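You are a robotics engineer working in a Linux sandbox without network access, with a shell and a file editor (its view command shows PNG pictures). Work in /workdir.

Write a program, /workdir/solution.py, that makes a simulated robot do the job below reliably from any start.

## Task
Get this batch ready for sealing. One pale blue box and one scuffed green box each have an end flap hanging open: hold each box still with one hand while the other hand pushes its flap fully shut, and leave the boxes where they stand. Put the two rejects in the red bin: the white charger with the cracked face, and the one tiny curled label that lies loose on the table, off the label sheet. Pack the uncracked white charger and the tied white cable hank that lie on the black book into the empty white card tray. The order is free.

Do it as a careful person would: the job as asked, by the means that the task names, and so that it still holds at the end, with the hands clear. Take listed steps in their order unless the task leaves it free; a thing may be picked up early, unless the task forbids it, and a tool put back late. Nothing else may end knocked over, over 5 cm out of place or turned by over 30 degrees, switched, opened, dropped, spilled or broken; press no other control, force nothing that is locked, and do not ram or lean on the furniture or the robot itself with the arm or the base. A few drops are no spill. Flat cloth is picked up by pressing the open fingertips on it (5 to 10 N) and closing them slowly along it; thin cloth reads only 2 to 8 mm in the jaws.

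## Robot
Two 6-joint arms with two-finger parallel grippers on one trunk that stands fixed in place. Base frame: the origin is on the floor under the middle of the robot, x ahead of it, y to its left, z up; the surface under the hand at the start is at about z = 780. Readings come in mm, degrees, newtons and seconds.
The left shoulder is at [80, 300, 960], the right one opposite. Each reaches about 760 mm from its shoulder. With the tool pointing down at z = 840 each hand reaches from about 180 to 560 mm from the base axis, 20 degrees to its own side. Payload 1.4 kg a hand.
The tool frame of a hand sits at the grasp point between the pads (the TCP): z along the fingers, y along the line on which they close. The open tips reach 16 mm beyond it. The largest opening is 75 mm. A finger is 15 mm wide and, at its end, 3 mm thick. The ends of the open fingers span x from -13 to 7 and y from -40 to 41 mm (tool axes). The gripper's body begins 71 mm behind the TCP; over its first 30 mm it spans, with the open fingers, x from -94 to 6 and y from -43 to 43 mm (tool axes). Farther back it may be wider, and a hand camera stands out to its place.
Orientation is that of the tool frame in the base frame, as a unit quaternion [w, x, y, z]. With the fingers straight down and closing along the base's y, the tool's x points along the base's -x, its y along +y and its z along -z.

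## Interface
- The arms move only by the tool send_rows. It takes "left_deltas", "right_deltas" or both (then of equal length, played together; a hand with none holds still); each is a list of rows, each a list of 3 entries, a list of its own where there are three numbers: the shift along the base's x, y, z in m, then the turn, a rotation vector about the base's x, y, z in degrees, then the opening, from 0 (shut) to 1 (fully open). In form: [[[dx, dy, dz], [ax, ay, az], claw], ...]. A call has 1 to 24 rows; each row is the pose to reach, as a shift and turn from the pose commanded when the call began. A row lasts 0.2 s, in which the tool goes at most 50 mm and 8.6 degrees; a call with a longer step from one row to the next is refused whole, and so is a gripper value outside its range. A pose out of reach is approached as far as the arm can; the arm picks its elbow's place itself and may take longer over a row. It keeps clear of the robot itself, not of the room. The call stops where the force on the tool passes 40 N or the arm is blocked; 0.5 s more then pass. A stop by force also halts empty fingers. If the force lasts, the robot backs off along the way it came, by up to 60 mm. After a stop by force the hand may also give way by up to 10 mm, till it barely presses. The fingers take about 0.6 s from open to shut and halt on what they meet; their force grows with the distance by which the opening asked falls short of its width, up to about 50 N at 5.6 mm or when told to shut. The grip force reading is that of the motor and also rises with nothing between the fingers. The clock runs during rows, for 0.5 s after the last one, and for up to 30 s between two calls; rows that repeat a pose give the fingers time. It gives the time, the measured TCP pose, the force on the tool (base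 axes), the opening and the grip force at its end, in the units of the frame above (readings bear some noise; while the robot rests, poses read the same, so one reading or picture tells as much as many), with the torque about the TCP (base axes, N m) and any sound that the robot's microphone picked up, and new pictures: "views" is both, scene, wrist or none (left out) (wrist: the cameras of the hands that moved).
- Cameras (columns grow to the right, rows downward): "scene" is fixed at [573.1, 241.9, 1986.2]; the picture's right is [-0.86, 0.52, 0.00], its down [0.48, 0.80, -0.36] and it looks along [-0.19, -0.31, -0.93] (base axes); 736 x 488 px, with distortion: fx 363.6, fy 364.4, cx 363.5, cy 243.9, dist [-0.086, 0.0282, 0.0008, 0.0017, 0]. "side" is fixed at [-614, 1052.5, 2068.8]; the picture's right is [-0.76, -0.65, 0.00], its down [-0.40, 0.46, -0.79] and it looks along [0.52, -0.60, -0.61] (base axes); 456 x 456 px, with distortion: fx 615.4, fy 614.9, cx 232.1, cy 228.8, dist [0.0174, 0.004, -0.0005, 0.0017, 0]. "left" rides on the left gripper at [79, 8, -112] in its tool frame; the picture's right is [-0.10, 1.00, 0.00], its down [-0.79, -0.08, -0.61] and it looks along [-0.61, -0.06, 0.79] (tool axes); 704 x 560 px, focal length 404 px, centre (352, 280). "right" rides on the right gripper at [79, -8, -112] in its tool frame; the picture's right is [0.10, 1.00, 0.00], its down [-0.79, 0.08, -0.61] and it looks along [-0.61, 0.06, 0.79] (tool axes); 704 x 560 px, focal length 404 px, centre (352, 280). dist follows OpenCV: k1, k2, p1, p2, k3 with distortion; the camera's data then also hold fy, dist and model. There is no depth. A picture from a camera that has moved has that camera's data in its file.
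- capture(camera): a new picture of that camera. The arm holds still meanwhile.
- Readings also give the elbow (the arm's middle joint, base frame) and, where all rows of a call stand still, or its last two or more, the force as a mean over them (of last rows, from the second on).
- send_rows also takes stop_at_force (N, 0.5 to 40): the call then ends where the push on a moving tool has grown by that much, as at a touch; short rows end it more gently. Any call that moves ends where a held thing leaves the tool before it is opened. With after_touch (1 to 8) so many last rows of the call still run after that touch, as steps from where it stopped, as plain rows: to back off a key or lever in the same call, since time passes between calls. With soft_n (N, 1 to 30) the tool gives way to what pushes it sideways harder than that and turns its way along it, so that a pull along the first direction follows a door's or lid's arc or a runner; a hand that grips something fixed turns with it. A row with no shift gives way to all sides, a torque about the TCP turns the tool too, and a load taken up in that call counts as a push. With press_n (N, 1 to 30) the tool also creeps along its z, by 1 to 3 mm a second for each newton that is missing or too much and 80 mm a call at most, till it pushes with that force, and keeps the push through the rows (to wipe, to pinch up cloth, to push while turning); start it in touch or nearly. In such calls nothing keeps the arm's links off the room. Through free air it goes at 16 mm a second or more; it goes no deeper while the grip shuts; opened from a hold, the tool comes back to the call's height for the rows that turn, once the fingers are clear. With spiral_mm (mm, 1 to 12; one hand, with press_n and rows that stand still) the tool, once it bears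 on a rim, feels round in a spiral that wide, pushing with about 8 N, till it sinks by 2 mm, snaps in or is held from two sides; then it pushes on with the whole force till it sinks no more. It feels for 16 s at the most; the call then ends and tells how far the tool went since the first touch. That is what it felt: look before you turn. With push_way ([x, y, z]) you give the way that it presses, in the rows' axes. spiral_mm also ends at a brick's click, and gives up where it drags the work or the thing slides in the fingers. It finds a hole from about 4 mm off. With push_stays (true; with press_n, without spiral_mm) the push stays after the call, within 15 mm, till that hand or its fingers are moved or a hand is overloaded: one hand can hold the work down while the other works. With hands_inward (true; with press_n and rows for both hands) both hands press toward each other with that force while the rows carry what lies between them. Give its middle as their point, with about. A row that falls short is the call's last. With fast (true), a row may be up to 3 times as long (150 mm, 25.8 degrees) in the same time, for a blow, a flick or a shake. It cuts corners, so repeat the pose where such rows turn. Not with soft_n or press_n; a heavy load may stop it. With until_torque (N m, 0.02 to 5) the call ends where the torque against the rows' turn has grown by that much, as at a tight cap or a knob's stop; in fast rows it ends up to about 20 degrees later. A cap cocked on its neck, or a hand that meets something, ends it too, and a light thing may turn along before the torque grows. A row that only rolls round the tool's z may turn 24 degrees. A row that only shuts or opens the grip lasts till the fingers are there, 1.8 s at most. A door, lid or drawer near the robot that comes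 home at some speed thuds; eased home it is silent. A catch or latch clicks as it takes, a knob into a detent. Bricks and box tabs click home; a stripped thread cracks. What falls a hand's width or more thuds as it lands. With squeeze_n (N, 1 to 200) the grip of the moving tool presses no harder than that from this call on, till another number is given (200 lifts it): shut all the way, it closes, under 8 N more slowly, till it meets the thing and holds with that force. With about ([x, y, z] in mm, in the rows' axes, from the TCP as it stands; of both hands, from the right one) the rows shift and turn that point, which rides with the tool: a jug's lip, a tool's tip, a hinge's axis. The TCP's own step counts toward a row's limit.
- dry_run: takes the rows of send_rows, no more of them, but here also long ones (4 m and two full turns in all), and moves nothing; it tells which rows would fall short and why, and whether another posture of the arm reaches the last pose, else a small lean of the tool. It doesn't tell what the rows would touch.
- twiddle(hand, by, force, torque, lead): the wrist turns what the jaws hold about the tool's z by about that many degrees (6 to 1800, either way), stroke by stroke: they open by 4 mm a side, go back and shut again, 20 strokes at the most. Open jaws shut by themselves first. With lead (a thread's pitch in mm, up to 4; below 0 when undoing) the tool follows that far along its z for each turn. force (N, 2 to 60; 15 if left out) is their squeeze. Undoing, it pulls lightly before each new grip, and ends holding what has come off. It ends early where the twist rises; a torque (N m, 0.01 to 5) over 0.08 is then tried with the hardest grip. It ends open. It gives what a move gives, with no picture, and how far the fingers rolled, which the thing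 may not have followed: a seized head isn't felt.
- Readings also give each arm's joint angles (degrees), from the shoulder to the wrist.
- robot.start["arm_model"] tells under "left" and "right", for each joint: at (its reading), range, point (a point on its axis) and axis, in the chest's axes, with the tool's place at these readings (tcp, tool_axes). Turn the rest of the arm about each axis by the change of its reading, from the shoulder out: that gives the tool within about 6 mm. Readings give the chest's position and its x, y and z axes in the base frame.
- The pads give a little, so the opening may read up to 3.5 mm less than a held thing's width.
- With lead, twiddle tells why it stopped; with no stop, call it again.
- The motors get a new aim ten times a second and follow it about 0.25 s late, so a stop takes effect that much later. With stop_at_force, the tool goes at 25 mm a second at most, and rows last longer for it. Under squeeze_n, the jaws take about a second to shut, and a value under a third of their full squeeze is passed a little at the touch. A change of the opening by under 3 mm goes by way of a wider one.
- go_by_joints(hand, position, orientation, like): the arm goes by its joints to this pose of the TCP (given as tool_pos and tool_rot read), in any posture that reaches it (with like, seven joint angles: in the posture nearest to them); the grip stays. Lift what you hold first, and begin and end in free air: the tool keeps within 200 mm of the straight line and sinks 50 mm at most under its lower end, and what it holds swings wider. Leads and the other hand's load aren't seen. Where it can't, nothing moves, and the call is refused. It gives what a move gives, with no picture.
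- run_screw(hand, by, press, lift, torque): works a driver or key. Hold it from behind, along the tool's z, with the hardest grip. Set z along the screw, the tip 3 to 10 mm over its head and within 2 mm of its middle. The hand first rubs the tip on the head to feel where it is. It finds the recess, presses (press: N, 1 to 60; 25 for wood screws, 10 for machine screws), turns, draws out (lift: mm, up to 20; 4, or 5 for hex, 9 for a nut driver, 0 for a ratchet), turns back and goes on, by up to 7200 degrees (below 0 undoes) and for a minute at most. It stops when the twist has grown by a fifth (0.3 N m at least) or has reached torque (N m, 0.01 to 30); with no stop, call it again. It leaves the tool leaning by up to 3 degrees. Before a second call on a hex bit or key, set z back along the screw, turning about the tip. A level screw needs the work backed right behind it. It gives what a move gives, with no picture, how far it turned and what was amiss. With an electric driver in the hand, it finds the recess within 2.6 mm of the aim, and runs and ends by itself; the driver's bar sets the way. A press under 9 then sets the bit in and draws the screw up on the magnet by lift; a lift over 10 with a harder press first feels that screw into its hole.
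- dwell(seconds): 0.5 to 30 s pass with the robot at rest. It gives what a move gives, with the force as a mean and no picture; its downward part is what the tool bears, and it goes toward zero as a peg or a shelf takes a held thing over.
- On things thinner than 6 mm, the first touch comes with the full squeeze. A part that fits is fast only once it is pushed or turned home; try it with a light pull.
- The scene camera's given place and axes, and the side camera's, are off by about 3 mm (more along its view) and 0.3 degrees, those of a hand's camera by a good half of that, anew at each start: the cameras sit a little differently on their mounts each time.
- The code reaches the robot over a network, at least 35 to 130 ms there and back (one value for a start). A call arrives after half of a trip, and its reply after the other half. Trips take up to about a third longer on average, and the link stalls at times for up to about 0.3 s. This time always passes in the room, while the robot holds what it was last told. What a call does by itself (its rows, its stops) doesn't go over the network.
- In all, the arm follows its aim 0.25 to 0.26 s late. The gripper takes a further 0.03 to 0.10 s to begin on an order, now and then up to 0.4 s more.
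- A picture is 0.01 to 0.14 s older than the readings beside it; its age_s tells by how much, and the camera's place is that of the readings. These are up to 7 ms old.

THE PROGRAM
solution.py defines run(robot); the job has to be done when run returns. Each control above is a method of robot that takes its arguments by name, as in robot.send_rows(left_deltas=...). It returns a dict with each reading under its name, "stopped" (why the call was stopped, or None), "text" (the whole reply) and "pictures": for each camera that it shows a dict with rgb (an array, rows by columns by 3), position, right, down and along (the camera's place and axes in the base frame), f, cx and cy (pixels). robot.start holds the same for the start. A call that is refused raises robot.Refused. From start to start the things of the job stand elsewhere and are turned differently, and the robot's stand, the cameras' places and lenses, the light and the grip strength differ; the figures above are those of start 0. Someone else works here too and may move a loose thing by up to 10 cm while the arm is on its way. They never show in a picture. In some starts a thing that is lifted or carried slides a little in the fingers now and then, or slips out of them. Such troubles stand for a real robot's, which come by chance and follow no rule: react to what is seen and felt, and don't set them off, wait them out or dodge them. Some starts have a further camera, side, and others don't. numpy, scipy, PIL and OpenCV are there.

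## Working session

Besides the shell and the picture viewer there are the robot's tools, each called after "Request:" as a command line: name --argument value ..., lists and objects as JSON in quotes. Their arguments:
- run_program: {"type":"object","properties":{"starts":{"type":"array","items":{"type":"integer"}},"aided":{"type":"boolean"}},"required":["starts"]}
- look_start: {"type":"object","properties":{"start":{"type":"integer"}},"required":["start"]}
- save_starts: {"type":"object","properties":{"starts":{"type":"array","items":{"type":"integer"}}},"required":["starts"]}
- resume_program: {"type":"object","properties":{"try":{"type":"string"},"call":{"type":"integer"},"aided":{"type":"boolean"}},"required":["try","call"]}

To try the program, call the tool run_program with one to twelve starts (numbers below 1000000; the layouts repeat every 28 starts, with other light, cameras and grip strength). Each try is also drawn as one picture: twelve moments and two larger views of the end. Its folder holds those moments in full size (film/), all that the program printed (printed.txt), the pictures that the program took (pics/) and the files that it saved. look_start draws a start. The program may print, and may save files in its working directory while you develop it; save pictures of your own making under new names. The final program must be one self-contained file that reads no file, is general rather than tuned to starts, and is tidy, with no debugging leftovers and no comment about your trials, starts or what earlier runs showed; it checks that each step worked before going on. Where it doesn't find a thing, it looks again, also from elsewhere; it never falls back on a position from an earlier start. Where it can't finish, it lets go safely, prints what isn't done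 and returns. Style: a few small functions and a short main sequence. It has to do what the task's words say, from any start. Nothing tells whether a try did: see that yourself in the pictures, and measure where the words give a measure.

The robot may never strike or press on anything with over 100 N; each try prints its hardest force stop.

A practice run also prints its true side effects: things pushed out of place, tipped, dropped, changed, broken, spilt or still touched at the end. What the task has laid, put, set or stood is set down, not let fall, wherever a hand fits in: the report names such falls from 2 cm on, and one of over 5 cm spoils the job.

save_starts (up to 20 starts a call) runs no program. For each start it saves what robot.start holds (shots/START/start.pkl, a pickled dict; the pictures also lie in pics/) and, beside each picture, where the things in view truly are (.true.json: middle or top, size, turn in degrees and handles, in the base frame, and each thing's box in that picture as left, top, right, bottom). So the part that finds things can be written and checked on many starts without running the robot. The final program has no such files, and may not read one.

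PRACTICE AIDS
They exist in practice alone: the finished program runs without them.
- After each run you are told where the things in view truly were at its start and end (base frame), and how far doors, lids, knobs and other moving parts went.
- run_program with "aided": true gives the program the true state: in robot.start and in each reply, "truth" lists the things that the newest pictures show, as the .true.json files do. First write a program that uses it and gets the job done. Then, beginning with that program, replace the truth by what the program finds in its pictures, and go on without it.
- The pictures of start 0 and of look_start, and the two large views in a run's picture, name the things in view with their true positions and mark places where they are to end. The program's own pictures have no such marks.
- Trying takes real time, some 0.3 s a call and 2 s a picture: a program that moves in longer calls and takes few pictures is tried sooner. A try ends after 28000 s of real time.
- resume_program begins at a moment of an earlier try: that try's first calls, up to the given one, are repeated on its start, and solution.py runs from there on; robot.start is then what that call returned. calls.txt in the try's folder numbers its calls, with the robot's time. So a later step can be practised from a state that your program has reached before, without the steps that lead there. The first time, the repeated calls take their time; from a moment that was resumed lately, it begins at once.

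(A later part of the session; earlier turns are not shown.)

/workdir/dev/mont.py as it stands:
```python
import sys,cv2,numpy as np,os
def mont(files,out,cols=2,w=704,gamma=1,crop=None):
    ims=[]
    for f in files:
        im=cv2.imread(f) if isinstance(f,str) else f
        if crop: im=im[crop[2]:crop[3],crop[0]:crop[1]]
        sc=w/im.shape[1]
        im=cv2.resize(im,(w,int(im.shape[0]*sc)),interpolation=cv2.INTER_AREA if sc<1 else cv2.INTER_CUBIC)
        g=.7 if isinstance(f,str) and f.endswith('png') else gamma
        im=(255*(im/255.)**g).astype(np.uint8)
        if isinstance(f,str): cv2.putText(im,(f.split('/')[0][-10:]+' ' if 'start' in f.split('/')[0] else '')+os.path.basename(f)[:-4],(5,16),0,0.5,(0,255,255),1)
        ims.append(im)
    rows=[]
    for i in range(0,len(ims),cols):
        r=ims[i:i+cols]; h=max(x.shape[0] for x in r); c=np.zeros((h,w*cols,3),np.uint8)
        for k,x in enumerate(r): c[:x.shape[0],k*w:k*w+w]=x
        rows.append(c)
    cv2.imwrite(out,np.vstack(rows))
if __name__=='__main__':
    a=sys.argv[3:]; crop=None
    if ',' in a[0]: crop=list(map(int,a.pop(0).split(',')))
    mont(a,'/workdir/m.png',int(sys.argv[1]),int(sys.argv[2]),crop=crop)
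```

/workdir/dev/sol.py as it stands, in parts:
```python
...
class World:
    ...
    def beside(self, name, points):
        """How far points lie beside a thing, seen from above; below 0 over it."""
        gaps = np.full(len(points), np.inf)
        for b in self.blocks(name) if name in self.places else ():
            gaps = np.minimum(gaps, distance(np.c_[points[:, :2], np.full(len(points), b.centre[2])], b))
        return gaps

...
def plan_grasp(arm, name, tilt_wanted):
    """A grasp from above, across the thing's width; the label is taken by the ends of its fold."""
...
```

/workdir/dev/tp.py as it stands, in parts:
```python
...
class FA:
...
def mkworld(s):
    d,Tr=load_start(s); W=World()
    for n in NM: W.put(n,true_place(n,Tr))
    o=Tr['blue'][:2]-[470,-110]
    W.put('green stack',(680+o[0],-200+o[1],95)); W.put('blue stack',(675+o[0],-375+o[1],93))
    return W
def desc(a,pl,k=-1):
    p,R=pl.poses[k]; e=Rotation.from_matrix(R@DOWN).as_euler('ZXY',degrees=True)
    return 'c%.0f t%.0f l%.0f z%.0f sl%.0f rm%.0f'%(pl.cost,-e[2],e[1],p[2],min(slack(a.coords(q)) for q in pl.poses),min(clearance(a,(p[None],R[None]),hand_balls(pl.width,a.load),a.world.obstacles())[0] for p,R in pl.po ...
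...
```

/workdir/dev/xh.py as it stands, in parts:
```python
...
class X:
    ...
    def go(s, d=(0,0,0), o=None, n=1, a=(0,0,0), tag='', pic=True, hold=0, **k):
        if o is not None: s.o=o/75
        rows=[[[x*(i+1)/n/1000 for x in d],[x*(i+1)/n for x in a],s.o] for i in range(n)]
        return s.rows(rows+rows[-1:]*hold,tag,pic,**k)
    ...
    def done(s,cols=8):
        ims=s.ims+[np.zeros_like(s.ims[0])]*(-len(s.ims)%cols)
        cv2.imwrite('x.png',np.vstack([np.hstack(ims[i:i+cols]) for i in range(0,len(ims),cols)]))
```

```bash
cd /workdir/runs; for s in 37 42 32; do echo == $s; awk '/> pick_up right label/{c++} c>=1{print; n++} n>34{exit}' 024_start$s/log.txt | cut -c1-190; done
```

```text
== 37
> pick_up right label bin @36
  plan_grasp right label [ 475.9 -294.6  802.3] head 0 tilt 25 lean -16 w 32 cost 39 slack 52 0.6s
    37 103.0 r 6 [ 453.4 -281.5  897.3] err [ 2.  -0.3  1.5] 0.3 F [-0.7 -0.4  1.6] w 31.6  
  look 38 right True 0.79/58 jump [-0.1 -0.3  0.2] 0.2
  best 38 label [ 483.6 -298.9  -93.6] 0.37 d [ 0.7 -0.2 -4. ] 1.3s
    39 107.0 r 2 [ 476.9 -294.3  825.4] err [ 0.2 -0.2  0.2] 0.6 F [-1.   0.5  2. ] w 31.6  
  look 40 right True 0.92/26 jump [ 0.4  2.  -0.4] 0.2
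  best 40 label [ 481.5 -298.   -95.6] 0.30 d [-2.1  0.9 -2. ] 1.1s
    41 109.4 r 1 [ 475.  -293.1  813.4] err [ 0.4  0.1 -0.4] 0.5 F [0.3 0.3 1.1] w 31.6 G 
    42 110.5 r 1 [ 475.  -293.1  807.9] err [0.3 1.5 0.1] 0.4 F [2.3 0.9 1.9] w 31.6 G 
    43 111.4 r 1 [ 475.  -293.1  802.3] err [ 0.2  0.4 -0.2] 0.3 F [-0.4  0.2  1.9] w 31.6 G 
  =lower -0.16879411167360558
    44 114.4 r 1 [ 475.2 -292.7  802.2] err [-4.   1.9 -1.4] 1.1 F [-1.7 -0.3  1.7] w 0.0 G 
    45 115.4 r 1 [ 471.2 -290.8  800.7] err [ 2.  -1.2  0.9] 0.9 F [-0.9  0.6  2.2] w 32.0 G 
!! pick_up right label bin the jaws did not close on the label
    46 119.0 r 5 [ 454.  -277.7  897.3] err [ -2.1  -3.5 -11.7] 1.1 F [ 1.7 -0.4 -2.4] w 32.0  
    47 119.7 r 1 [ 454.  -277.7  897.3] err [ 0.1 -0.3  0.7] 0.2 F [-3.2 -1.4 -2.2] w 32.0  
> pick_up right label bin @47
  plan_grasp right label [ 472.4 -293.2  801.9] head -6 tilt 35 lean -16 w 32 cost 37 slack 44 0.7s
    48 121.8 r 4 [ 443.3 -278.3  896.9] err [2.4 0.8 5.3] 0.6 F [ 2.6 -0.2  0.5] w 32.0  
  look 49 right True 0.97/60 jump [ 0.3 -1.6  0.4] 0.1
  best 49 label [ 478.7 -298.4  -96.5] 0.45 d [-2.8 -0.4 -0.9] 1.5s
    50 125.9 r 2 [ 469.7 -293.4  825. ] err [0.5 1.2 6.1] 0.9 F [0.7 0.3 2.1] w 32.0  
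    51 126.6 r 1 [ 469.7 -293.4  825. ] err [ 0.6 -0.   0.1] 0.6 F [-0.9  0.2  1.9] w 32.0  
  look 52 right True 0.77/30 jump [ 0.4  1.8 -0.9] 0.3
  best 52 label [ 477.1 -297.4  -98.1] 0.50 d [-1.6  0.9 -1.6] 1.1s
    53 129.2 r 1 [ 468.2 -292.2  813. ] err [-0.3  0.3 -1.2] 0.7 F [-5.9 -1.7  2.3] w 32.0 G 
    54 129.9 r 1 [ 468.2 -292.2  807.4] err [ 0.1  0.8 -0.3] 0.6 F [0.1 0.4 2. ] w 32.0 G 
    55 130.9 r 1 [ 468.2 -292.2  801.9] err [ 0.1 -0.1  0.6] 0.1 F [1.1 0.  1.5] w 32.0 G 
  =lower 0.569449577114824
    56 133.5 r 1 [ 468.3 -292.2  802.4] err [-0.3 -1.  -0.7] 0.3 F [ 0.  -0.3  0.2] w 0.0 G 
    57 134.5 r 1 [ 468.  -293.2  801.7] err [0. 0. 0.] 0.0 F [-1.4  1.   1. ] w 32.0 G 
!! pick_up right label bin the jaws did not close on the label
    58 138.0 r 5 [ 439.8 -276.   896.9] err [-2.8 -1.3 -9.9] 1.4 F [-0.6  0.5 -4.3] w 32.0  
    59 138.8 r 1 [ 439.8 -276.   896.9] err [-0.6 -0.2 -0.2] 0.3 F [-3.1 -1.5 -2.5] w 32.0  
== 42
> pick_up right label bin @34
  plan_grasp right label [ 475.8 -246.2  800.1] head 6 tilt 10 lean -8 w 32 cost 22 slack 34 0.4s
    35 103.3 r 5 [ 465.9 -239.9  895.1] err [0.9 1.  6. ] 0.7 F [ 0.9 -0.8  1.6] w 31.9  
    36 104.0 r 1 [ 465.9 -239.9  895.1] err [-0.9 -0.3 -0.8] 0.2 F [ 0.8 -0.5  2. ] w 31.9  
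  look 37 right True 0.79/77 jump [-1.8 -1.   1.5] 0.4
  best 37 label [ 478.  -249.   -92.4] 0.45 d [-0.8 -0.9 -8.5] 1.5s
    38 108.3 r 2 [ 475.3 -246.7  823.2] err [ 1.2  1.7 -1.7] 0.4 F [0.4 1.2 1.3] w 31.9  
  look 39 right True 0.70/40 jump [-0.2  1.2  0.5] 0.2
  best 39 label [ 482.6 -249.9  -93.3] 0.37 d [ 4.6 -0.9 -0.9] 1.0s
    40 110.8 r 1 [ 480.  -247.6  811.2] err [-0.8  1.  -1.5] 0.4 F [-7.4 -0.3  1. ] w 31.9 G 
    41 111.5 r 1 [ 480.  -247.6  805.7] err [0.8 0.4 1.6] 0.2 F [-0.9 -0.1  2. ] w 31.9 G 
    42 112.5 r 1 [ 480.  -247.6  800.1] err [ 1.5 -0.7  0.6] 0.1 F [2.6 1.  2.4] w 31.9 G 
  =lower 0.5860541753850157
    43 115.0 r 1 [ 481.5 -248.2  800.7] err [-0.7 -0.1 -2.3] 0.4 F [0.3 0.5 0.7] w 0.0 G 
    44 116.0 r 1 [ 480.8 -248.3  798.4] err [-1.4 -8.7  2.5] 2.1 F [ 0.2 -0.7  3. ] w 31.9 G 
!! pick_up right label bin the jaws did not close on the label
    45 119.5 r 4 [ 471.2 -239.8  895.1] err [ -4.4   3.8 -13.8] 1.4 F [-3.7 -1.2 -3.8] w 32.1  
    46 120.3 r 1 [ 471.2 -239.8  895.1] err [0.6 3.2 0.6] 0.8 F [ 5.6  0.5 -1.2] w 32.1  
> pick_up right label bin @46
  plan_grasp right label [ 478.6 -247.5  800.3] head -3 tilt 15 lean -8 w 32 cost 23 slack 39 0.3s
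    47 121.8 r 3 [ 465.3 -239.6  895.3] err [ 2.  -1.6  4.4] 0.8 F [5.3 0.8 0.6] w 32.1  
  look 48 right True 0.82/76 jump [ 0.4 -1.8  0.8] 0.2
  best 48 label [ 478.2 -249.   -93.3] 0.52 d [-4.4  0.9  0. ] 1.4s
    49 125.8 r 2 [ 474.1 -246.6  823.4] err [2.1 3.5 6.7] 1.2 F [-0.5  0.8  2.8] w 32.1  
    50 126.5 r 1 [ 474.1 -246.6  823.4] err [-1.2 -1.4 -2.6] 0.5 F [-6.9 -0.5  0.4] w 32.1  
  look 51 right True 0.75/40 jump [ 0.6  1.8 -0.3] 0.3
  best 51 label [ 482.2 -249.3  -90.4] 0.39 d [ 4.1 -0.2  2.9] 1.2s
    52 129.1 r 1 [ 478.1 -247.   811.4] err [0.9 0.4 3. ] 0.3 F [-0.2  0.2  2.4] w 32.1 G 
    53 129.8 r 1 [ 478.1 -247.   811.4] err [ 0.8 -0.1  1.1] 0.5 F [0.  0.2 1.7] w 32.1 G 
    54 130.8 r 1 [ 478.1 -247.   805.9] err [-0.8  0.1 -0.4] 0.4 F [-3.3  0.6  1.9] w 32.1 G 
    55 131.8 r 1 [ 478.1 -247.   800.3] err [ 1.2 -0.1  1. ] 0.2 F [-0.4  0.1  2. ] w 32.1 G 
  =lower 1.0203774383855944
    56 134.1 r 1 [ 479.3 -247.1  801.4] err [-0.7 -0.6 -3. ] 0.3 F [ 1.1 -0.3  1. ] w 0.0 G 
    57 135.1 r 1 [ 478.6 -247.6  798.4] err [-0.4 -5.9  2. ] 1.4 F [-2.2 -0.3  2.3] w 31.9 G 
!! pick_up right label bin the jaws did not close on the label
== 32
> pick_up right label bin @38
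  plan_grasp right label [ 477.2 -351.4  797.5] head -2 tilt 5 lean 0 w 32 cost 6 slack 25 0.3s
    39 105.2 r 5 [ 472.5 -351.2  892.5] err [ 2.  -1.3  0.9] 0.8 F [ 0.8 -0.4  1.7] w 32.3  
  look 40 right True 0.88/48 jump [-0.1 -0.2  0.2] 0.1
  best 40 label [ 478.4 -351.4  -90.9] 0.52 d [-0.2  0.   0.8] 1.2s
    41 109.0 r 2 [ 477.  -351.4  820.6] err [ 0.6 -0.4  0.8] 0.4 F [0.4 0.5 1.8] w 32.3  
  look 42 right True 0.82/28 jump [-0.1 -0.5 -0.3] 0.2
  best 42 label [ 477.9 -351.9  -86.4] 0.39 d [-0.5 -0.5  4.5] 0.9s
    43 111.3 r 1 [ 476.5 -352.   808.6] err [ 0.8 -1.3 -0.9] 0.4 F [ 4.6 -0.5  0.9] w 32.3 G 
    44 112.3 r 1 [ 476.5 -352.   803. ] err [-0.8  1.9  0.8] 0.3 F [ 0.1 -0.6  2. ] w 32.3 G 
    45 113.0 r 1 [ 476.5 -352.   803. ] err [-2.9  1.6 -4. ] 1.1 F [-4.4  1.2 -0.9] w 32.3 G 
    46 113.8 r 1 [ 476.5 -352.   799. ] err [ 0.2  0.1 -0.1] 0.4 F [-3.4  0.3 -0.2] w 32.3 G 
    47 114.6 r 1 [ 476.5 -352.   797.5] err [ 2.1  0.7 -0.8] 0.3 F [ 6.5 -0.4  0.5] w 32.3 G 
    48 115.5 r 1 [ 476.5 -352.   796.6] err [ 1.5 -0.8 -0.3] 0.7 F [-1.3  1.6  0.7] w 32.3 G 
  =lower -1.1305525531071225
    49 117.7 r 1 [ 478.  -352.8  796.3] err [-2.2 -0.7  0.1] 0.5 F [ 5.4 -0.3  0.8] w 11.9 G 
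    50 LOST [ 469.9 -352.4  810.9] 0.0 stopped in row 7 (right hand): the held thing left the tool; the commanded pose is now the measured one 
!! pick_up right label bin the label slipped from the fingers
    51 122.4 r 2 [ 471.9 -352.3  892.5] err [-2.7 -0.5 -9.8] 1.3 F [-3.2  0.3 -3.5] w 0.0  
    52 123.2 r 1 [ 471.9 -352.3  892.5] err [-0.1  0.2  1.2] 0.2 F [-0.5  0.1 -3.1] w 0.0  
> pick_up right label bin @52
  plan_grasp right label [ 469.9 -352.4  797. ] head 90 tilt -0 lean 0 w 32 cost 7 slack 23 0.3s
    53 127.3 r 16 [ 469.9 -352.4  892. ] err [ 3.  -0.3  5.5] 1.6 F [ 2.9 -0.2  0.7] w 32.0  
    54 128.1 r 1 [ 469.9 -352.4  892. ] err [-1.5  0.  -3.3] 0.5 F [ 6.8 -0.9  0.5] w 32.0  
  look 55 right True 1.00/20 jump [0.2 0.4 0.6] 0.1
  best 55 label [ 464.2 -354.6 -133.6] 0.48 d [  -5.7   -2.2 -133.6] 1.3s
  plan_grasp right label [ 462.2 -352.7  797.8] head -44 tilt 10 lean 0 w 32 cost 11 slack 33 0.3s
    56 135.0 r 23 [ 455.5 -346.3  892.8] err [0.5 4.1 2.9] 1.8 F [ 1.1  0.4 -0.4] w 32.0  
  look 57 right True 0.98/48 jump [-0.7  1.6  0.8] 0.3
  best 57 label [ 464.6 -356.2 -132.9] 0.51 d [ 0.4 -1.6  0.8] 1.2s
    58 138.8 r 2 [ 462.5 -354.3  820.9] err [ 4.  -0.3  8.2] 1.5 F [0.7 0.2 1.9] w 32.0  
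    59 139.6 r 1 [ 462.5 -354.3  820.9] err [-0.4 -0.6  0.6] 0.4 F [1.3 0.3 2.3] w 32.0  
  look 60 right True 1.00/14 jump [0.2 0.1 0.1] 0.1
  best 60 label [ 464.4 -356.2 -131.7] 0.50 d [-0.2  0.   1.2] 1.0s
    61 141.9 r 1 [ 462.3 -354.4  808.9] err [-0.4 -2.6 -0.3] 0.1 F [-3.2  1.9  2.4] w 32.0 G 
```

```bash
cd /workdir/runs; for d in 023_* 024_*; do echo "== $d $(grep -m1 'plan_grasp right label' $d/log.txt | cut -c1-120)"; awk '/> pick_up right label/{c++} c>=1 && /=lower/{print prev; getline; print; exit} {prev=$0}' $d/log.txt | cut -c1-150; done
```

```text
== 023_start29   plan_grasp right label [ 481.3 -295.4  797.5] head 6 tilt 5 lean 0 w 32 cost 6 slack 22 0.3s
    41 111.6 r 1 [ 481.5 -295.5  797.5] err [ 0.7 -0.8  0.3] 0.2 F [-0.6  0.4  0.5] w 32.2 G 
    42 114.3 r 1 [ 482.2 -296.4  797.8] err [-0.4  0.5 -0.4] 0.3 F [5.7 0.2 2. ] w 11.8 G 
== 023_start34   plan_grasp right label [ 432.2 -344.2  797. ] head -2 tilt -0 lean 0 w 32 cost 5 slack 19 0.3s
    44 115.6 r 1 [ 432.4 -344.5  797. ] err [ 1.3 -1.   0.7] 0.3 F [3.9 0.2 0. ] w 32.0 G 
    45 117.8 r 1 [ 433.8 -345.4  797.7] err [-1.5  0.  -1.8] 0.4 F [-1.9 -0.9  0.7] w 11.9 G 
== 023_start35   plan_grasp right label [ 425.2 -301.8  797. ] head -0 tilt -0 lean 0 w 32 cost 5 slack 21 0.3s
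    44 113.2 r 1 [ 425.8 -301.5  797. ] err [-1.6 -0.4 -1.1] 0.6 F [-0.3  1.   0.5] w 32.4 G 
    45 115.3 r 1 [ 424.2 -301.8  795.9] err [ 0.9  0.6 -1.2] 0.5 F [-0.8 -0.1  0.6] w 12.0 G 
== 023_start41   plan_grasp right label [ 482.3 -298.4  797.5] head 1 tilt 5 lean 0 w 32 cost 6 slack 19 0.3s
    45 118.6 r 1 [ 477.  -299.3  797.5] err [-0.1 -0.6  0.8] 0.2 F [ 3.5 -0.1 -0.7] w 32.2 G 
    46 121.7 r 1 [ 476.9 -299.8  798.2] err [-0.4  1.6 -0.7] 0.1 F [-0.6 -0.5  2.5] w 11.8 G 
== 024_start28   plan_grasp right label [ 373.2 -246.5  797. ] head 2 tilt -0 lean 0 w 32 cost 5 slack 30 0.4s
    42 108.2 r 1 [ 373.7 -246.9  797. ] err [-1.  -0.7 -0.5] 0.2 F [-0.3 -0.3  1.9] w 32.2 G 
    43 110.4 r 1 [ 372.7 -247.6  796.5] err [-0.5  1.2 -0.6] 0.5 F [-3.3  0.1  0.5] w 12.0 G 
== 024_start30   plan_grasp right label [ 379.6 -199.1  797. ] head 2 tilt -0 lean 0 w 32 cost 5 slack 24 0.4s
    38 106.8 r 1 [ 379.2 -198.9  797. ] err [0.4 0.3 1.6] 0.4 F [1.8 0.8 1.3] w 31.9 G 
    39 109.5 r 1 [ 379.6 -198.5  798.6] err [-1.4  1.1 -2.2] 0.7 F [0.7 0.2 0.2] w 11.8 G 
== 024_start31   plan_grasp right label [ 421.8 -247.1  797.1] head -3 tilt 40 lean 0 w 32 cost 17 slack 26 0.3s
    45 120.4 r 1 [ 425.4 -249.1  797.9] err [ 1.2 -0.2  1.1] 0.5 F [1. 1. 2.] w 32.0 G 
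    46 123.1 r 1 [ 426.6 -249.3  799. ] err [-0.6  0.8 -1.7] 0.5 F [-1.6 -0.8  2. ] w 11.5 G 
== 024_start32   plan_grasp right label [ 477.2 -351.4  797.5] head -2 tilt 5 lean 0 w 32 cost 6 slack 25 0.3s
    48 115.5 r 1 [ 476.5 -352.   796.6] err [ 1.5 -0.8 -0.3] 0.7 F [-1.3  1.6  0.7] w 32.3 G 
    49 117.7 r 1 [ 478.  -352.8  796.3] err [-2.2 -0.7  0.1] 0.5 F [ 5.4 -0.3  0.8] w 11.9 G 
== 024_start33   plan_grasp right label [ 427.3 -247.4  797. ] head 0 tilt -0 lean 0 w 32 cost 5 slack 19 0.3s
    43 112.9 r 1 [ 426.9 -248.1  797. ] err [0.4 0.4 0.6] 0.1 F [ 0.5 -0.3  1.6] w 32.2 G 
    44 115.8 r 1 [ 427.3 -247.7  797.6] err [-0.7  0.9 -1.5] 0.3 F [-0.1  0.2  0.6] w 11.8 G 
== 024_start36   plan_grasp right label [ 476.8 -203.4  797.5] head -0 tilt 5 lean 0 w 32 cost 6 slack 21 0.4s
    40 111.0 r 1 [ 476.6 -203.9  797.5] err [ 0.5 -0.4  0.4] 0.3 F [ 0.4 -0.4  1.2] w 32.3 G 
    41 113.6 r 1 [ 477.1 -204.3  797.8] err [-0.8  1.4 -1.7] 0.7 F [-1.7 -0.6  1.9] w 11.9 G 
== 024_start37   plan_grasp right label [ 475.9 -294.6  802.3] head 0 tilt 25 lean -16 w 32 cost 39 slack 52 0.6s
    43 111.4 r 1 [ 475.  -293.1  802.3] err [ 0.2  0.4 -0.2] 0.3 F [-0.4  0.2  1.9] w 31.6 G 
    44 114.4 r 1 [ 475.2 -292.7  802.2] err [-4.   1.9 -1.4] 1.1 F [-1.7 -0.3  1.7] w 0.0 G 
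== 024_start38 
== 024_start39   plan_grasp right label [ 373.  -300.1  797.8] head -4 tilt 10 lean 0 w 32 cost 7 slack 41 0.4s
    42 109.6 r 1 [ 378.8 -301.3  797.8] err [-1.3  0.2  0.1] 0.4 F [-0.7  0.2  1.8] w 32.6 G 
    43 111.6 r 1 [ 377.5 -301.1  797.9] err [-0.   0.4 -1. ] 0.2 F [1.1 0.  1.5] w 12.2 G 
== 024_start40   plan_grasp right label [ 381.1 -252.6  797. ] head 2 tilt -0 lean 0 w 32 cost 5 slack 21 0.4s
    41 108.2 r 1 [ 381.6 -252.7  797. ] err [-0.3  0.  -0. ] 0.1 F [ 0.3 -0.9  1.8] w 32.2 G 
    42 110.4 r 1 [ 381.3 -252.7  797. ] err [-0.9  0.5 -1.9] 0.4 F [1.5 0.2 3.6] w 12.0 G 
== 024_start42   plan_grasp right label [ 475.8 -246.2  800.1] head 6 tilt 10 lean -8 w 32 cost 22 slack 34 0.4s
    42 112.5 r 1 [ 480.  -247.6  800.1] err [ 1.5 -0.7  0.6] 0.1 F [2.6 1.  2.4] w 31.9 G 
    43 115.0 r 1 [ 481.5 -248.2  800.7] err [-0.7 -0.1 -2.3] 0.4 F [0.3 0.5 0.7] w 0.0 G 
== 024_start43   plan_grasp right label [ 476.5 -299.1  797. ] head -2 tilt -0 lean 0 w 32 cost 5 slack 18 0.3s
    41 114.0 r 1 [ 476.9 -299.   797. ] err [1.2 0.1 0.1] 0.1 F [-0.6  0.6  1.4] w 31.5 G 
    42 116.7 r 1 [ 478.2 -298.9  797.1] err [-1.5 -0.5 -1.6] 0.3 F [-1.2 -0.2  1.5] w 11.8 G 
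```

```bash
cd /workdir; python3 dev/mont.py 3 520 runs/024_start37/v038.jpg runs/024_start37/v040.jpg runs/024_start37/v049.jpg runs/024_start42/v037.jpg runs/024_start42/v039.jpg runs/024_start42/v048.jpg runs/024_start37/v005.jpg runs/024_start42/v005.jpg runs/024_start38/v005.jpg; cat dev/tp.py dev/tv.py
```

```text
from tv import *
import sys
class FA:
    coords=Arm.coords; posed=Arm.posed
    def __init__(s,w,h): s.world=w; s.hand=h; s.load=None; s.pose=arm_pose(h,np.array([0,300,150,10,0,0.]))
def mkworld(s):
    d,Tr=load_start(s); W=World()
    for n in NM: W.put(n,true_place(n,Tr))
    o=Tr['blue'][:2]-[470,-110]
    W.put('green stack',(680+o[0],-200+o[1],95)); W.put('blue stack',(675+o[0],-375+o[1],93))
    return W
def desc(a,pl,k=-1):
    p,R=pl.poses[k]; e=Rotation.from_matrix(R@DOWN).as_euler('ZXY',degrees=True)
    return 'c%.0f t%.0f l%.0f z%.0f sl%.0f rm%.0f'%(pl.cost,-e[2],e[1],p[2],min(slack(a.coords(q)) for q in pl.poses),min(clearance(a,(p[None],R[None]),hand_balls(pl.width,a.load),a.world.obstacles())[0] for p,R in pl.poses))
def carry(W,h,n,c):
    a=FA(W,h); out=n[:5]+': '
    try:
        g=plan_grasp(a,n,tilt_for(W,h,c)); out+=desc(a,g)
        p,R=g.poses[-1]; a.load=Load(n,(W.point(n)-p)@R,R.T@rot('z',W.places[n][2]),None); del W.places[n]; a.pose=g.poses[0]
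        q=plan_set_down(a,c); out+=' > '+desc(a,q)
        p,R=q.poses[-1]; A=R@a.load.axes; out+=' d%.0f'%np.degrees(np.arccos(min(A[2,2],1)))
        W.put(n,np.r_[(p+R@a.load.origin)[:2],azimuth(A[:,0])])
    except Trouble as t: out+=' !!! '+str(t)
    return out
def flap(W,n):
    a,b=FA(W,'left'),FA(W,'right'); a.other=b; b.other=a; a.berth=b.berth=int(os.environ.get('B',2))
    try:
        p,sp=roles((a,b),n); x=plan_push(p,n,sp); y=plan_hold(p.other,n,room_for(p,x)); r=n[:5]+' '+p.hand[0]+' '+desc(p,x,-1)+' hold '+desc(p.other,y)
    except Trouble: r=n+' !!!'
    W.flaps[n]=0
    return r
import os
if __name__=='__main__':
  for s in (map(int,sys.argv[2:]) if sys.argv[2:] else [s for s in range(28) if s!=17]):
    W=mkworld(s); t0=time.time(); m=sys.argv[1]; o=[]
    if 'b' in m: o+=[carry(W,'right',n,'bin') for n in('label','cracked charger')]
    if 't' in m: o+=[carry(W,'left',n,'tray') for n in('charger','hank')]
    if 'f' in m: o+=[flap(W,n) for n in FLAPS]
    print(s,' | '.join(o),'%.0fs'%(time.time()-t0),flush=True)
from util import load_start, load_run, STARTS
from sol import *
import time,sys
np.set_printoptions(precision=1,suppress=True,linewidth=200)
NM={'blue box':'blue','green box':'green','book':'book','tray':'tray','bin':'bin','charger':'charger','cracked charger':'reject','hank':'hank','label':'label'}
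def true_place(name,Tr):
    t=Tr[NM[name]].copy()
    off={'charger':9,'cracked charger':9,'label':-4.5}.get(name,0)
    t[:2]+=(rot('z',t[2])@[0,off,0])[:2]; return t
def draw(im,pic,blocks,col,k=1):
    for b in blocks:
        m,p,o,t=edges(b,1000)
        for a,c in zip(m-p,m+p):
            u=pic.project(np.array([a,c])@b.axes.T+b.centre)*k
            cv2.line(im,tuple((u[0]*8).astype(int)),tuple((u[1]*8).astype(int)),col,1,cv2.LINE_AA,3)
def reach(p): return np.maximum(norm(p-(60,300)),norm(p-(60,-300)))<735
def scene_test(d,Tr,tag):
    pic=Picture(d).balance(); im=cv2.resize(d['rgb'][...,::-1],None,fx=3,fy=3,interpolation=cv2.INTER_CUBIC); out=[]; known=[]
    for name in ('blue box','green box','book','tray','bin','cracked charger'):
        area=(220,760,-720,620); z=TABLE
        al=reach if name in FLAPS else (lambda p:np.min([distance(np.c_[p,p[:,0]*0+785],b) for b in known],0)>10)
        pl,sc=locate(pic,name,area,lambda p:z,allowed=al); known+=placed(shape(name),pl,z)
        if name=='green box': known+=stacks(pic,known)
        e=pl-true_place(name,Tr) if NM[name] in Tr else pl*np.nan; e[2]=wrap(e[2],180 if name in('book','tray','bin') else 360)
        out.append('%s %s%.0f/%.0f %.2f'%(name[:3],'!' if norm(e[:2])>20 or abs(e[2])>8 else '',norm(e[:2]),e[2],sc))
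    draw(im,pic,known,(0,255,255),3)
    sp=specks(pic,area); print(tag,' | '.join(out),'specks',[int(norm(p-Tr['label'][:2])) for p in sp])
    c=pic.project(np.array([500,-100,800.]))*3
    return cv2.getRectSubPix(im,(660,1000),tuple(map(float,c)))
if __name__=='__main__':
  ims=[]
  for s in (0,21,25):
    L=load_run(f'004_start{s}'); _,Tr=load_start(s)
    ims.append(scene_test([r['pictures']['scene'] for t,r in L if 'scene' in r.get('pictures',{})][1],Tr,s))
  cv2.imwrite('/workdir/m.png',np.hstack(ims))
  for s in STARTS[:27]:
    d,Tr=load_start(s); scene_test(d['pictures']['scene'],Tr,s)
```

View /workdir/m.png

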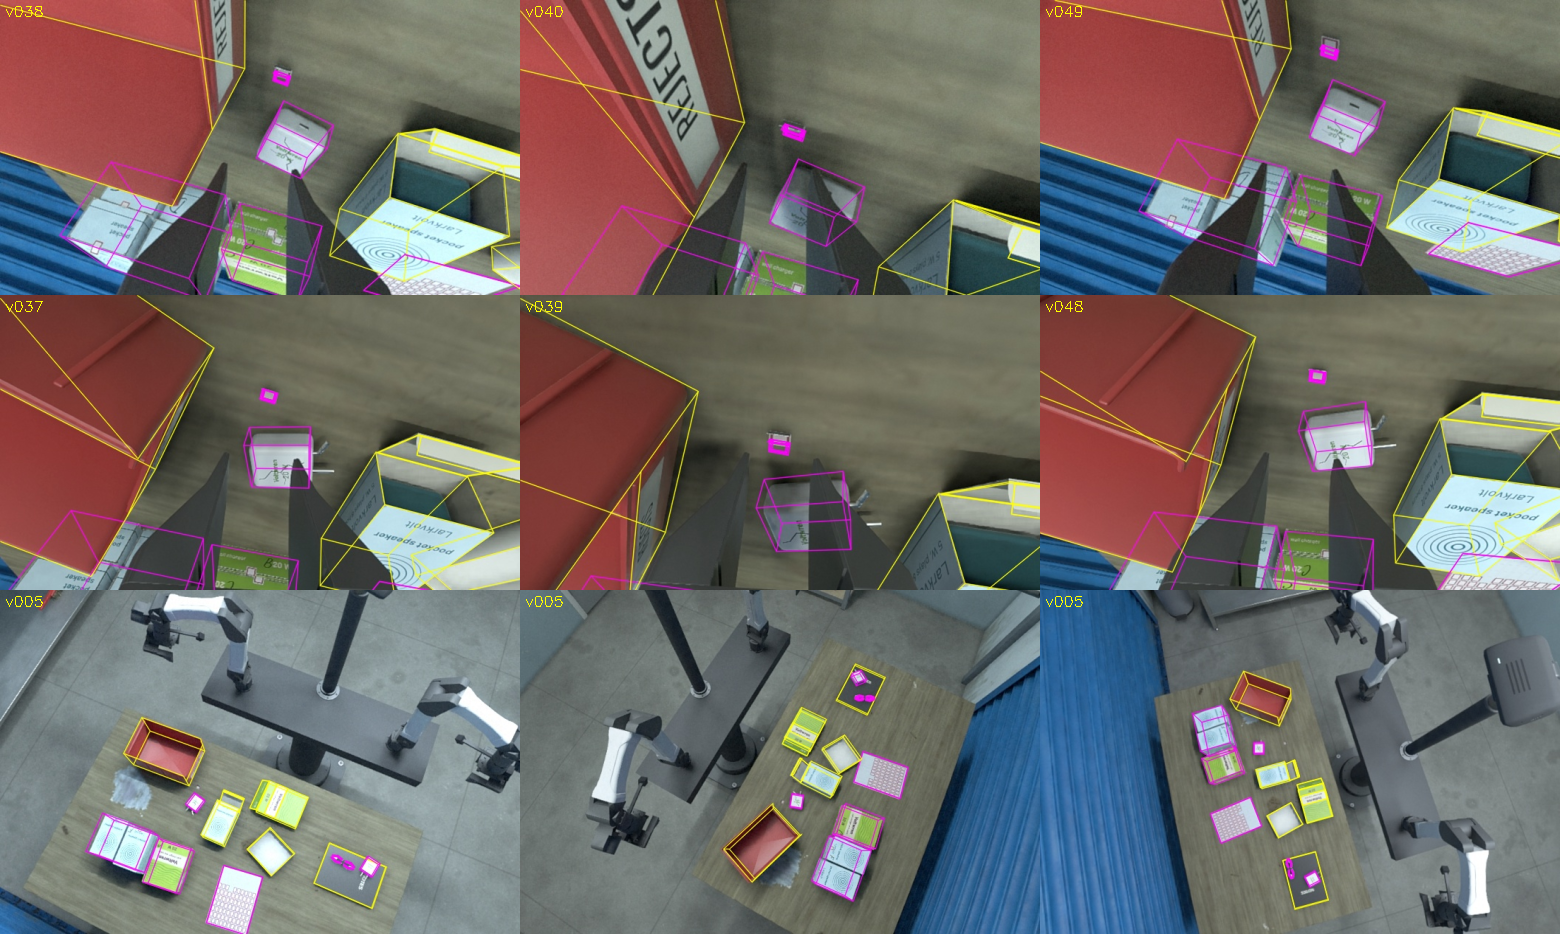

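```bash
cd /workdir/dev; cat > q1.py <<'E'
from tp import *
for s in [s for s in range(28) if s!=17]:
    W=mkworld(s); p=W.places['label'][None]; a=FA(W,'right')
    print(s,W.places['label'],' '.join('%s %.0f'%(n[:5],W.beside(n,p)[0]) for n in('bin','cracked charger','blue box','green box','tray')),desc(a,plan_grasp(a,'label',0)))
E
python3 q1.py; cd ../runs; grep -nE "plan_grasp right label|best .* label|G $|!!" 024_start42/log.txt | awk '/label/ || /w 0.0 G/' | cut -c1-140 | head -50; tail -5 024_start42/printed.txt | cut -c1-600
```

```text
0 [ 375.5 -250.   -90. ] bin 124 crack 110 blue  100 green 209 tray 328 c5 t-0 l0 z797 sl27 rm6
1 [ 475.5 -300.   -90. ] bin 231 crack 143 blue  100 green 209 tray 377 c6 t5 l0 z797 sl23 rm6
2 [ 375.5 -200.   -90. ] bin 133 crack 102 blue  100 green 209 tray 269 c5 t-0 l0 z797 sl26 rm6
3 [ 425.5 -250.   -90. ] bin 152 crack 35 blue  100 green 209 tray 319 c7 t10 l0 z798 sl37 rm5
4 [ 475.5 -350.   -90. ] bin 98 crack 37 blue  100 green 209 tray 318 c6 t5 l0 z797 sl23 rm6
5 [ 425.5 -250.   -90. ] bin 209 crack 58 blue  100 green 209 tray 301 c5 t-0 l0 z797 sl22 rm6
6 [ 425.5 -350.   -90. ] bin 182 crack 123 blue  100 green 209 tray 276 c5 t-0 l0 z797 sl22 rm6
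7 [ 425.5 -300.   -90. ] bin 143 crack 74 blue  100 green 209 tray 373 c5 t-0 l0 z797 sl22 rm6
8 [ 475.5 -200.   -90. ] bin 169 crack 75 blue  100 green 209 tray 344 c6 t5 l0 z797 sl21 rm6
9 [ 475.5 -300.   -90. ] bin 28 crack 33 blue  100 green 209 tray 294 c43 t30 l-16 z802 sl46 rm3
10 [ 475.5 -200.   -90. ] bin 87 crack 103 blue  100 green 209 tray 284 c6 t5 l0 z797 sl21 rm6
11 [ 375.5 -300.   -90. ] bin 188 crack 26 blue  100 green 209 tray 339 c7 t10 l0 z798 sl40 rm6
12 [ 375.5 -250.   -90. ] bin 104 crack 80 blue  100 green 209 tray 333 c5 t-0 l0 z797 sl27 rm6
13 [ 475.5 -300.   -90. ] bin 80 crack 77 blue  100 green 209 tray 449 c6 t5 l0 z797 sl23 rm6
14 [ 475.5 -250.   -90. ] bin 53 crack 36 blue  100 green 209 tray 252 c15 t5 l-4 z799 sl21 rm4
15 [ 475.5 -300.   -90. ] bin 113 crack 78 blue  100 green 209 tray 288 c6 t5 l0 z797 sl23 rm6
16 [ 475.5 -200.   -90. ] bin 153 crack 113 blue  100 green 209 tray 292 c6 t5 l0 z797 sl21 rm6
18 [ 375.5 -350.   -90. ] bin 93 crack 138 blue  100 green 209 tray 304 c5 t-0 l0 z797 sl27 rm6
19 [ 475.5 -300.   -90. ] bin 125 crack 108 blue  100 green 209 tray 310 c6 t5 l0 z797 sl23 rm6
20 [ 375.5 -250.   -90. ] bin 127 crack 109 blue  100 green 209 tray 236 c5 t-0 l0 z797 sl27 rm6
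21 [ 425.5 -200.   -90. ] bin 220 crack 86 blue  100 green 209 tray 382 c5 t-0 l0 z797 sl21 rm6
22 [ 375.5 -350.   -90. ] bin 149 crack 37 blue  100 green 209 tray 303 c5 t-0 l0 z797 sl27 rm6
23 [ 375.5 -300.   -90. ] bin 110 crack 100 blue  100 green 209 tray 288 c5 t-0 l0 z797 sl28 rm6
24 [ 425.5 -250.   -90. ] bin 108 crack 56 blue  100 green 209 tray 254 c5 t-0 l0 z797 sl22 rm6
25 [ 475.5 -300.   -90. ] bin 109 crack 35 blue  100 green 209 tray 441 c6 t5 l0 z797 sl23 rm6
26 [ 475.5 -250.   -90. ] bin 95 crack 58 blue  100 green 209 tray 302 c6 t5 l0 z797 sl23 rm6
27 [ 475.5 -250.   -90. ] bin 94 crack 55 blue  100 green 209 tray 317 c6 t5 l0 z797 sl23 rm6
69:  best 34 label [ 478.8 -248.1  -83.9] 0.41 d  1.4s
71:  plan_grasp right label [ 475.8 -246.2  800.1] head 6 tilt 10 lean -8 w 32 cost 22 slack 34 0.4s
75:  best 37 label [ 478.  -249.   -92.4] 0.45 d [-0.8 -0.9 -8.5] 1.5s
78:  best 39 label [ 482.6 -249.9  -93.3] 0.37 d [ 4.6 -0.9 -0.9] 1.0s
83:    43 115.0 r 1 [ 481.5 -248.2  800.7] err [-0.7 -0.1 -2.3] 0.4 F [0.3 0.5 0.7] w 0.0 G 
85:!! pick_up right label bin the jaws did not close on the label
89:  plan_grasp right label [ 478.6 -247.5  800.3] head -3 tilt 15 lean -8 w 32 cost 23 slack 39 0.3s
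92:  best 48 label [ 478.2 -249.   -93.3] 0.52 d [-4.4  0.9  0. ] 1.4s
96:  best 51 label [ 482.2 -249.3  -90.4] 0.39 d [ 4.1 -0.2  2.9] 1.2s
102:    56 134.1 r 1 [ 479.3 -247.1  801.4] err [-0.7 -0.6 -3. ] 0.3 F [ 1.1 -0.3  1. ] w 0.0 G 
104:!! pick_up right label bin the jaws did not close on the label
108:  plan_grasp right label [ 478.1 -247.   800.3] head -0 tilt 15 lean -8 w 32 cost 25 slack 40 0.3s
111:  best 61 label [ 478.  -249.3 -268.5] 0.67 d [  -4.3    0.  -178. ] 1.5s
112:  plan_grasp right label [ 476.3 -246.   801.5] head 2 tilt 20 lean -12 w 32 cost 26 slack 47 0.7s
115:  best 63 label [ 477.4 -249.1 -267.7] 0.72 d [-0.6  0.2  0.8] 1.3s
119:  best 66 label [ 477.4 -249.5 -269.3] 0.49 d [-0.  -0.4 -1.6] 1.1s
124:    70 156.3 r 1 [ 477.  -245.7  803.1] err [-1.2 -0.2 -2. ] 0.1 F [0.  0.2 2.2] w 0.0 G 
126:!! pick_up right label bin the jaws did not close on the label
130:  plan_grasp right label [ 475.8 -246.2  801.5] head 1 tilt 20 lean -12 w 32 cost 26 slack 47 0.3s
133:  best 75 label [ 477.6 -249.1 -267.2] 0.71 d [0.2 0.4 2.1] 1.3s
137:  best 78 label [ 475.1 -249.1 -267.2] 0.51 d [-2.5 -0.   0.1] 1.0s
143:    83 175.0 r 1 [ 474.5 -246.   802. ] err [-0.9  0.5 -1.7] 0.4 F [0.1 1.3 2.4] w 0.0 G 
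145:!! pick_up right label bin the jaws did not close on the label
408:  plan_grasp right label [ 481.8 -248.7  797.5] head 3 tilt -10 lean 0 w 32 cost 11 slack 10 0.3s
411:  best 256 label [ 476.5 -250.  -271.6] 0.60 d [ 1.4 -0.9 -4.4] 1.4s
414:  best 258 label [ 476.5 -249.7 -271.6] 0.58 d [0.  0.3 0.1] 1.0s
421:   264 537.1 r 1 [ 484.  -249.1  797.8] err [-0.  -0.2  1.4] 0.3 F [-2.8 -1.3 -0.3] w 0.0 G 
423:!! pick_up right label bin the jaws did not close on the label
427:  plan_grasp right label [ 481.9 -249.8  797.3] head -2 tilt -5 lean 0 w 32 cost 9 slack 8 0.3s
430:  best 269 label [ 476.8 -249.7 -271.6] 0.58 d [ 0.3  0.  -0.1] 1.3s
434:  best 272 label [ 476.7 -249.5 -272. ] 0.54 d [-0.2  0.2 -0.4] 1.0s
443:   280 557.5 r 1 [ 483.8 -249.7  796.3] err [-1.8  1.3  0.4] 0.2 F [ 4.8 -0.1  0.2] w 0.0 G 
445:!! pick_up right label bin the jaws did not close on the label
448:  plan_grasp right label [ 482.  -249.6  797.3] head -2 tilt -5 lean 0 w 32 cost 9 slack 8 0.3s
451:  best 284 label [ 476.8 -250.  -271.6] 0.57 d [ 0.2 -0.5  0.4] 1.3s
455:  best 287 label [ 476.5 -249.8 -271.2] 0.55 d [-0.4  0.2  0.4] 1.0s
461:   292 576.0 r 1 [ 481.4 -249.6  798.4] err [-0.5  0.2 -2.3] 0.6 F [5.5 0.4 2.6] w 0.0 G 
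463:!! pick_up right label bin the jaws did not close on the label
466:  plan_grasp right label [ 481.8 -249.9  797.3] head -1 tilt -5 lean 0 w 32 cost 9 slack 8 0.3s
469:  best 296 label [ 476.8 -249.8 -271.2] 0.57 d [0.3 0.  0. ] 1.3s
473:  best 299 label [ 476.6 -249.6 -272. ] 0.54 d [-0.2  0.2 -0.8] 1.0s
478:   303 593.3 r 1 [ 482.1 -249.7  798.1] err [-1.7  0.7 -1.5] 0.4 F [-2.3  0.2  1.7] w 0.0 G 
480:!! pick_up right label bin the jaws did not close on the label
Not done: bin the label, since the jaws did not close on the label.
```

```bash
cd /workdir; sed -n 456,464p runs/024_start42/log.txt | cut -c1-150; sed -n 288,294p runs/024_start42/calls.txt | cut -c1-200; cp dev/xh.py solution.py; cat >> solution.py <<'E'
def run(robot):
    x=X(robot)
    x.go(tag='at')
    x.go((0,0,-4),n=2,hold=1,tag='down4')
    x.go(o=0,tag='close',squeeze_n=2)
    x.go((0,0,25),n=6,tag='lift')
    x.go(o=32,tag='open',squeeze_n=200)
    x.go((0,0,-20),n=5,tag='down')
    x.done(6)
E
```

```text
   288 570.8 r 1 [ 481.8 -249.9  808.4] err [1.4 0.2 1.9] 0.1 F [4.8 0.5 0.9] w 32.1 G 
   289 571.5 r 1 [ 481.8 -249.9  808.4] err [ 0.3 -0.3 -1. ] 0.1 F [1.6 0.5 0.5] w 32.1 G 
   290 572.5 r 1 [ 481.8 -249.9  802.8] err [ 0.  -0.1  1.1] 0.3 F [0.6 0.4 1.6] w 32.1 G 
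   291 573.4 r 1 [ 481.8 -249.9  797.3] err [-0.4  0.2  1.1] 0.3 F [0.  0.8 1.3] w 32.1 G 
  =lower 1.1028633246432946
   292 576.0 r 1 [ 481.4 -249.6  798.4] err [-0.5  0.2 -2.3] 0.6 F [5.5 0.4 2.6] w 0.0 G 
   293 577.3 r 1 [ 480.9 -249.4  796.1] err [-0.5 -0.   0.5] 0.1 F [ 0.5 -0.8 -0.5] w 32.1 G 
!! pick_up right label bin the jaws did not close on the label
   294 580.7 r 5 [ 489.5 -249.6  891.1] err [-2.9 -1.1 -8.3] 1.0 F [-2.  -0.5 -1.3] w 32.1  
288 570.8 s send_rows
289 571.5 s send_rows
290 572.5 s send_rows
291 573.4 s send_rows
292 576.0 s send_rows
293 577.3 s send_rows
294 580.7 s send_rows
```

Request:
resume_program --try "024_start42" --call 291 --aided true

```text
start 42: the program ran to its end; ended at 582 s after 6 calls; force stops 0; side effects: none; picture: runs/025_start42/film.png
truly, at the start (base frame, mm): unsealed speaker box middle [570.0, -110.0, 811.0], turned -90.0 degrees; flap of the unsealed speaker box middle [479.0, -110.0, 801.0], turned to 51.4 degrees (shut 0.0, open 70.0); scuffed charger box middle [420.0, 60.0, 799.0], turned 0.0 degrees; flap of the scuffed charger box middle [420.0, -28.0, 802.0], turned to 47.6 degrees (shut 0.0, open 70.0); cracked wall charger middle [526.0, -216.0, 793.0], turned -162.0 degrees; reject bin top [483.0, -430.0, 784.0], turned 161.0 degrees; curled stray label middle [480.0, -250.0, 780.0], turned -90.0 degrees; wall charger middle [514.0, 407.0, 806.0], turned -127.0 degrees; card tray inside top [600.0, 33.0, 782.0], turned -121.0 degrees; tied cable hank middle [587.0, 324.0, 801.0], turned 116.0 degrees; rear flap of the scuffed charger box middle [420.0, 134.0, 796.0], turned to 0.0 degrees (shut 0.0, open 70.0); curled stray label end middle [474.0, -250.0, 784.0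], turned to -64.0 degrees (shut 0.0, open 90.0); tally book middle [550.0, 370.0, 786.0], turned 0.0 degrees; reject bin middle [483.0, -430.0, 842.0], turned 161.0 degrees; card tray middle [420.0, 60.0, 796.0], turned 0.0 degrees; pocket speaker middle [576.0, -110.0, 805.0], turned -90.0 degrees
truly, at the end (base frame, mm): unsealed speaker box middle [574.0, -111.0, 811.0], turned -88.0 degrees; flap of the unsealed speaker box middle [509.0, -113.0, 812.0], turned to -0.0 degrees (shut 0.0, open 70.0); scuffed charger box middle [420.0, 60.0, 799.0], turned 0.0 degrees; flap of the scuffed charger box middle [420.0, -14.0, 796.0], turned to 0.0 degrees (shut 0.0, open 70.0); cracked wall charger middle [496.0, -389.0, 797.0], turned 161.0 degrees; reject bin top [483.0, -430.0, 784.0], turned 161.0 degrees; curled stray label middle [480.0, -250.0, 780.0], turned -90.0 degrees; wall charger middle [590.0, 17.0, 797.0], turned -116.0 degrees; card tray inside top [599.0, 35.0, 782.0], turned -121.0 degrees; tied cable hank middle [616.0, 64.0, 791.0], turned 64.0 degrees; curled stray label end middle [471.0, -250.0, 780.0], turned to -0.2 degrees (shut 0.0, open 90.0); rear flap of the scuffed charger box middle [420.0, 134.0, 796.0], turned to 0.0 degrees (shut 0.0, open 70.0); card tray middle [420.0, 60.0, 796.0], turned 0.0 degrees; pocket speaker middle [580.0, -110.0, 805.0], turned -88.0 degrees; reject bin middle [483.0, -430.0, 842.0], turned 161.0 degrees; flap of the sealed charger box marked b middle [698.0, -219.0, 799.0], turned to 0.0 degrees (shut 0.0, open 70.0)
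truly, parts that move: flap of the unsealed speaker box turns from 0 (shut) to 70 (open) degrees: 51.4 at the start, -0 to 51.5 on the way, -0 at the end; flap of the scuffed charger box turns from 0 (shut) to 70 (open) degrees: 47.6 at the start, -0 to 47.9 on the way, 0 at the end; rear flap of the scuffed charger box turns from 0 (shut) to 70 (open) degrees: 0 at the start, 0 to 0 on the way, 0 at the end; curled stray label end turns from 0 (shut) to 90 (open) degrees: -64 at the start, -64 to -0.1 on the way, -0.2 at the end; flap of the sealed speaker box marked f turns from 0 (shut) to 70 (open) degrees: -0 at the start, -0 to -0 on the way, -0 at the end; flap of the sealed charger box marked c turns from 0 (shut) to 70 (open) degrees: 0 at the start, 0 to 0 on the way, 0 at the end; end of the label in the first column of the first  turns from 0 (shut) to 90 (open) degrees: -0 at the start, -0 to -0 on the way, -0 at the end; end of the label in the second column of the first turns from 0 (shut) to 90 (open) degrees: -0 at the start, -0 to -0 on the way, -0 at the end
at [ 479.4 -250.1  797.7] w 32.1 g 0.0 F [0.0, -0.6, 1.6]  [('label', [480.0, -250.0, 780.0], 0, None), ('l end', [471.0, -250.0, 780.0], None, -0.1)]
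down4 [ 479.4 -250.2  795.3] w 32.1 g 0.0 F [-1.2, -0.4, 3.1]  [('label', [480.0, -250.0, 780.0], 0, None), ('l end', [471.0, -250.0, 780.0], None, -0.1)]
close [ 479.  -249.3  795.4] w 0.0 g 2.4 F [-0.9, 0.4, 2.1]  [('label', [480.0, -250.0, 780.0], 0, None), ('l end', [471.0, -250.0, 780.0], None, -0.2)]
lift [ 473.3 -249.2  805.6] w 0.0 g 1.4 F [0.7, 0.6, -1.1]  [('label', [480.0, -250.0, 780.0], 0, None), ('l end', [471.0, -250.0, 780.0], None, -0.2)]
open [ 473.7 -250.4  806.3] w 32.1 g 0.1 F [3.4, 0.4, -1.5]  [('label', [480.0, -250.0, 780.0], 0, None), ('l end', [471.0, -250.0, 780.0], None, -0.2)]
down [ 480.4 -249.3  799.5] w 32.1 g 0.0 F [0.3, 0.3, 0.7]  [('label', [480.0, -250.0, 780.0], 0, None), ('l end', [471.0, -250.0, 780.0], None, -0.2)]
```

```bash
cd /workdir; cp dev/xh.py solution.py; cat >> solution.py <<'E'
def run(robot):
    x=X(robot)
    for k in range(4): x.go((0,0,-3),n=2,hold=1,tag='down%d'%k)
    x.go(o=0,tag='close',squeeze_n=4)
    x.go((0,0,25),n=6,tag='lift')
    x.go((0,0,25),n=6,tag='lift')
    x.go(o=32,tag='open',squeeze_n=200)
    x.done(8)
E
```

```text
(no output)
```

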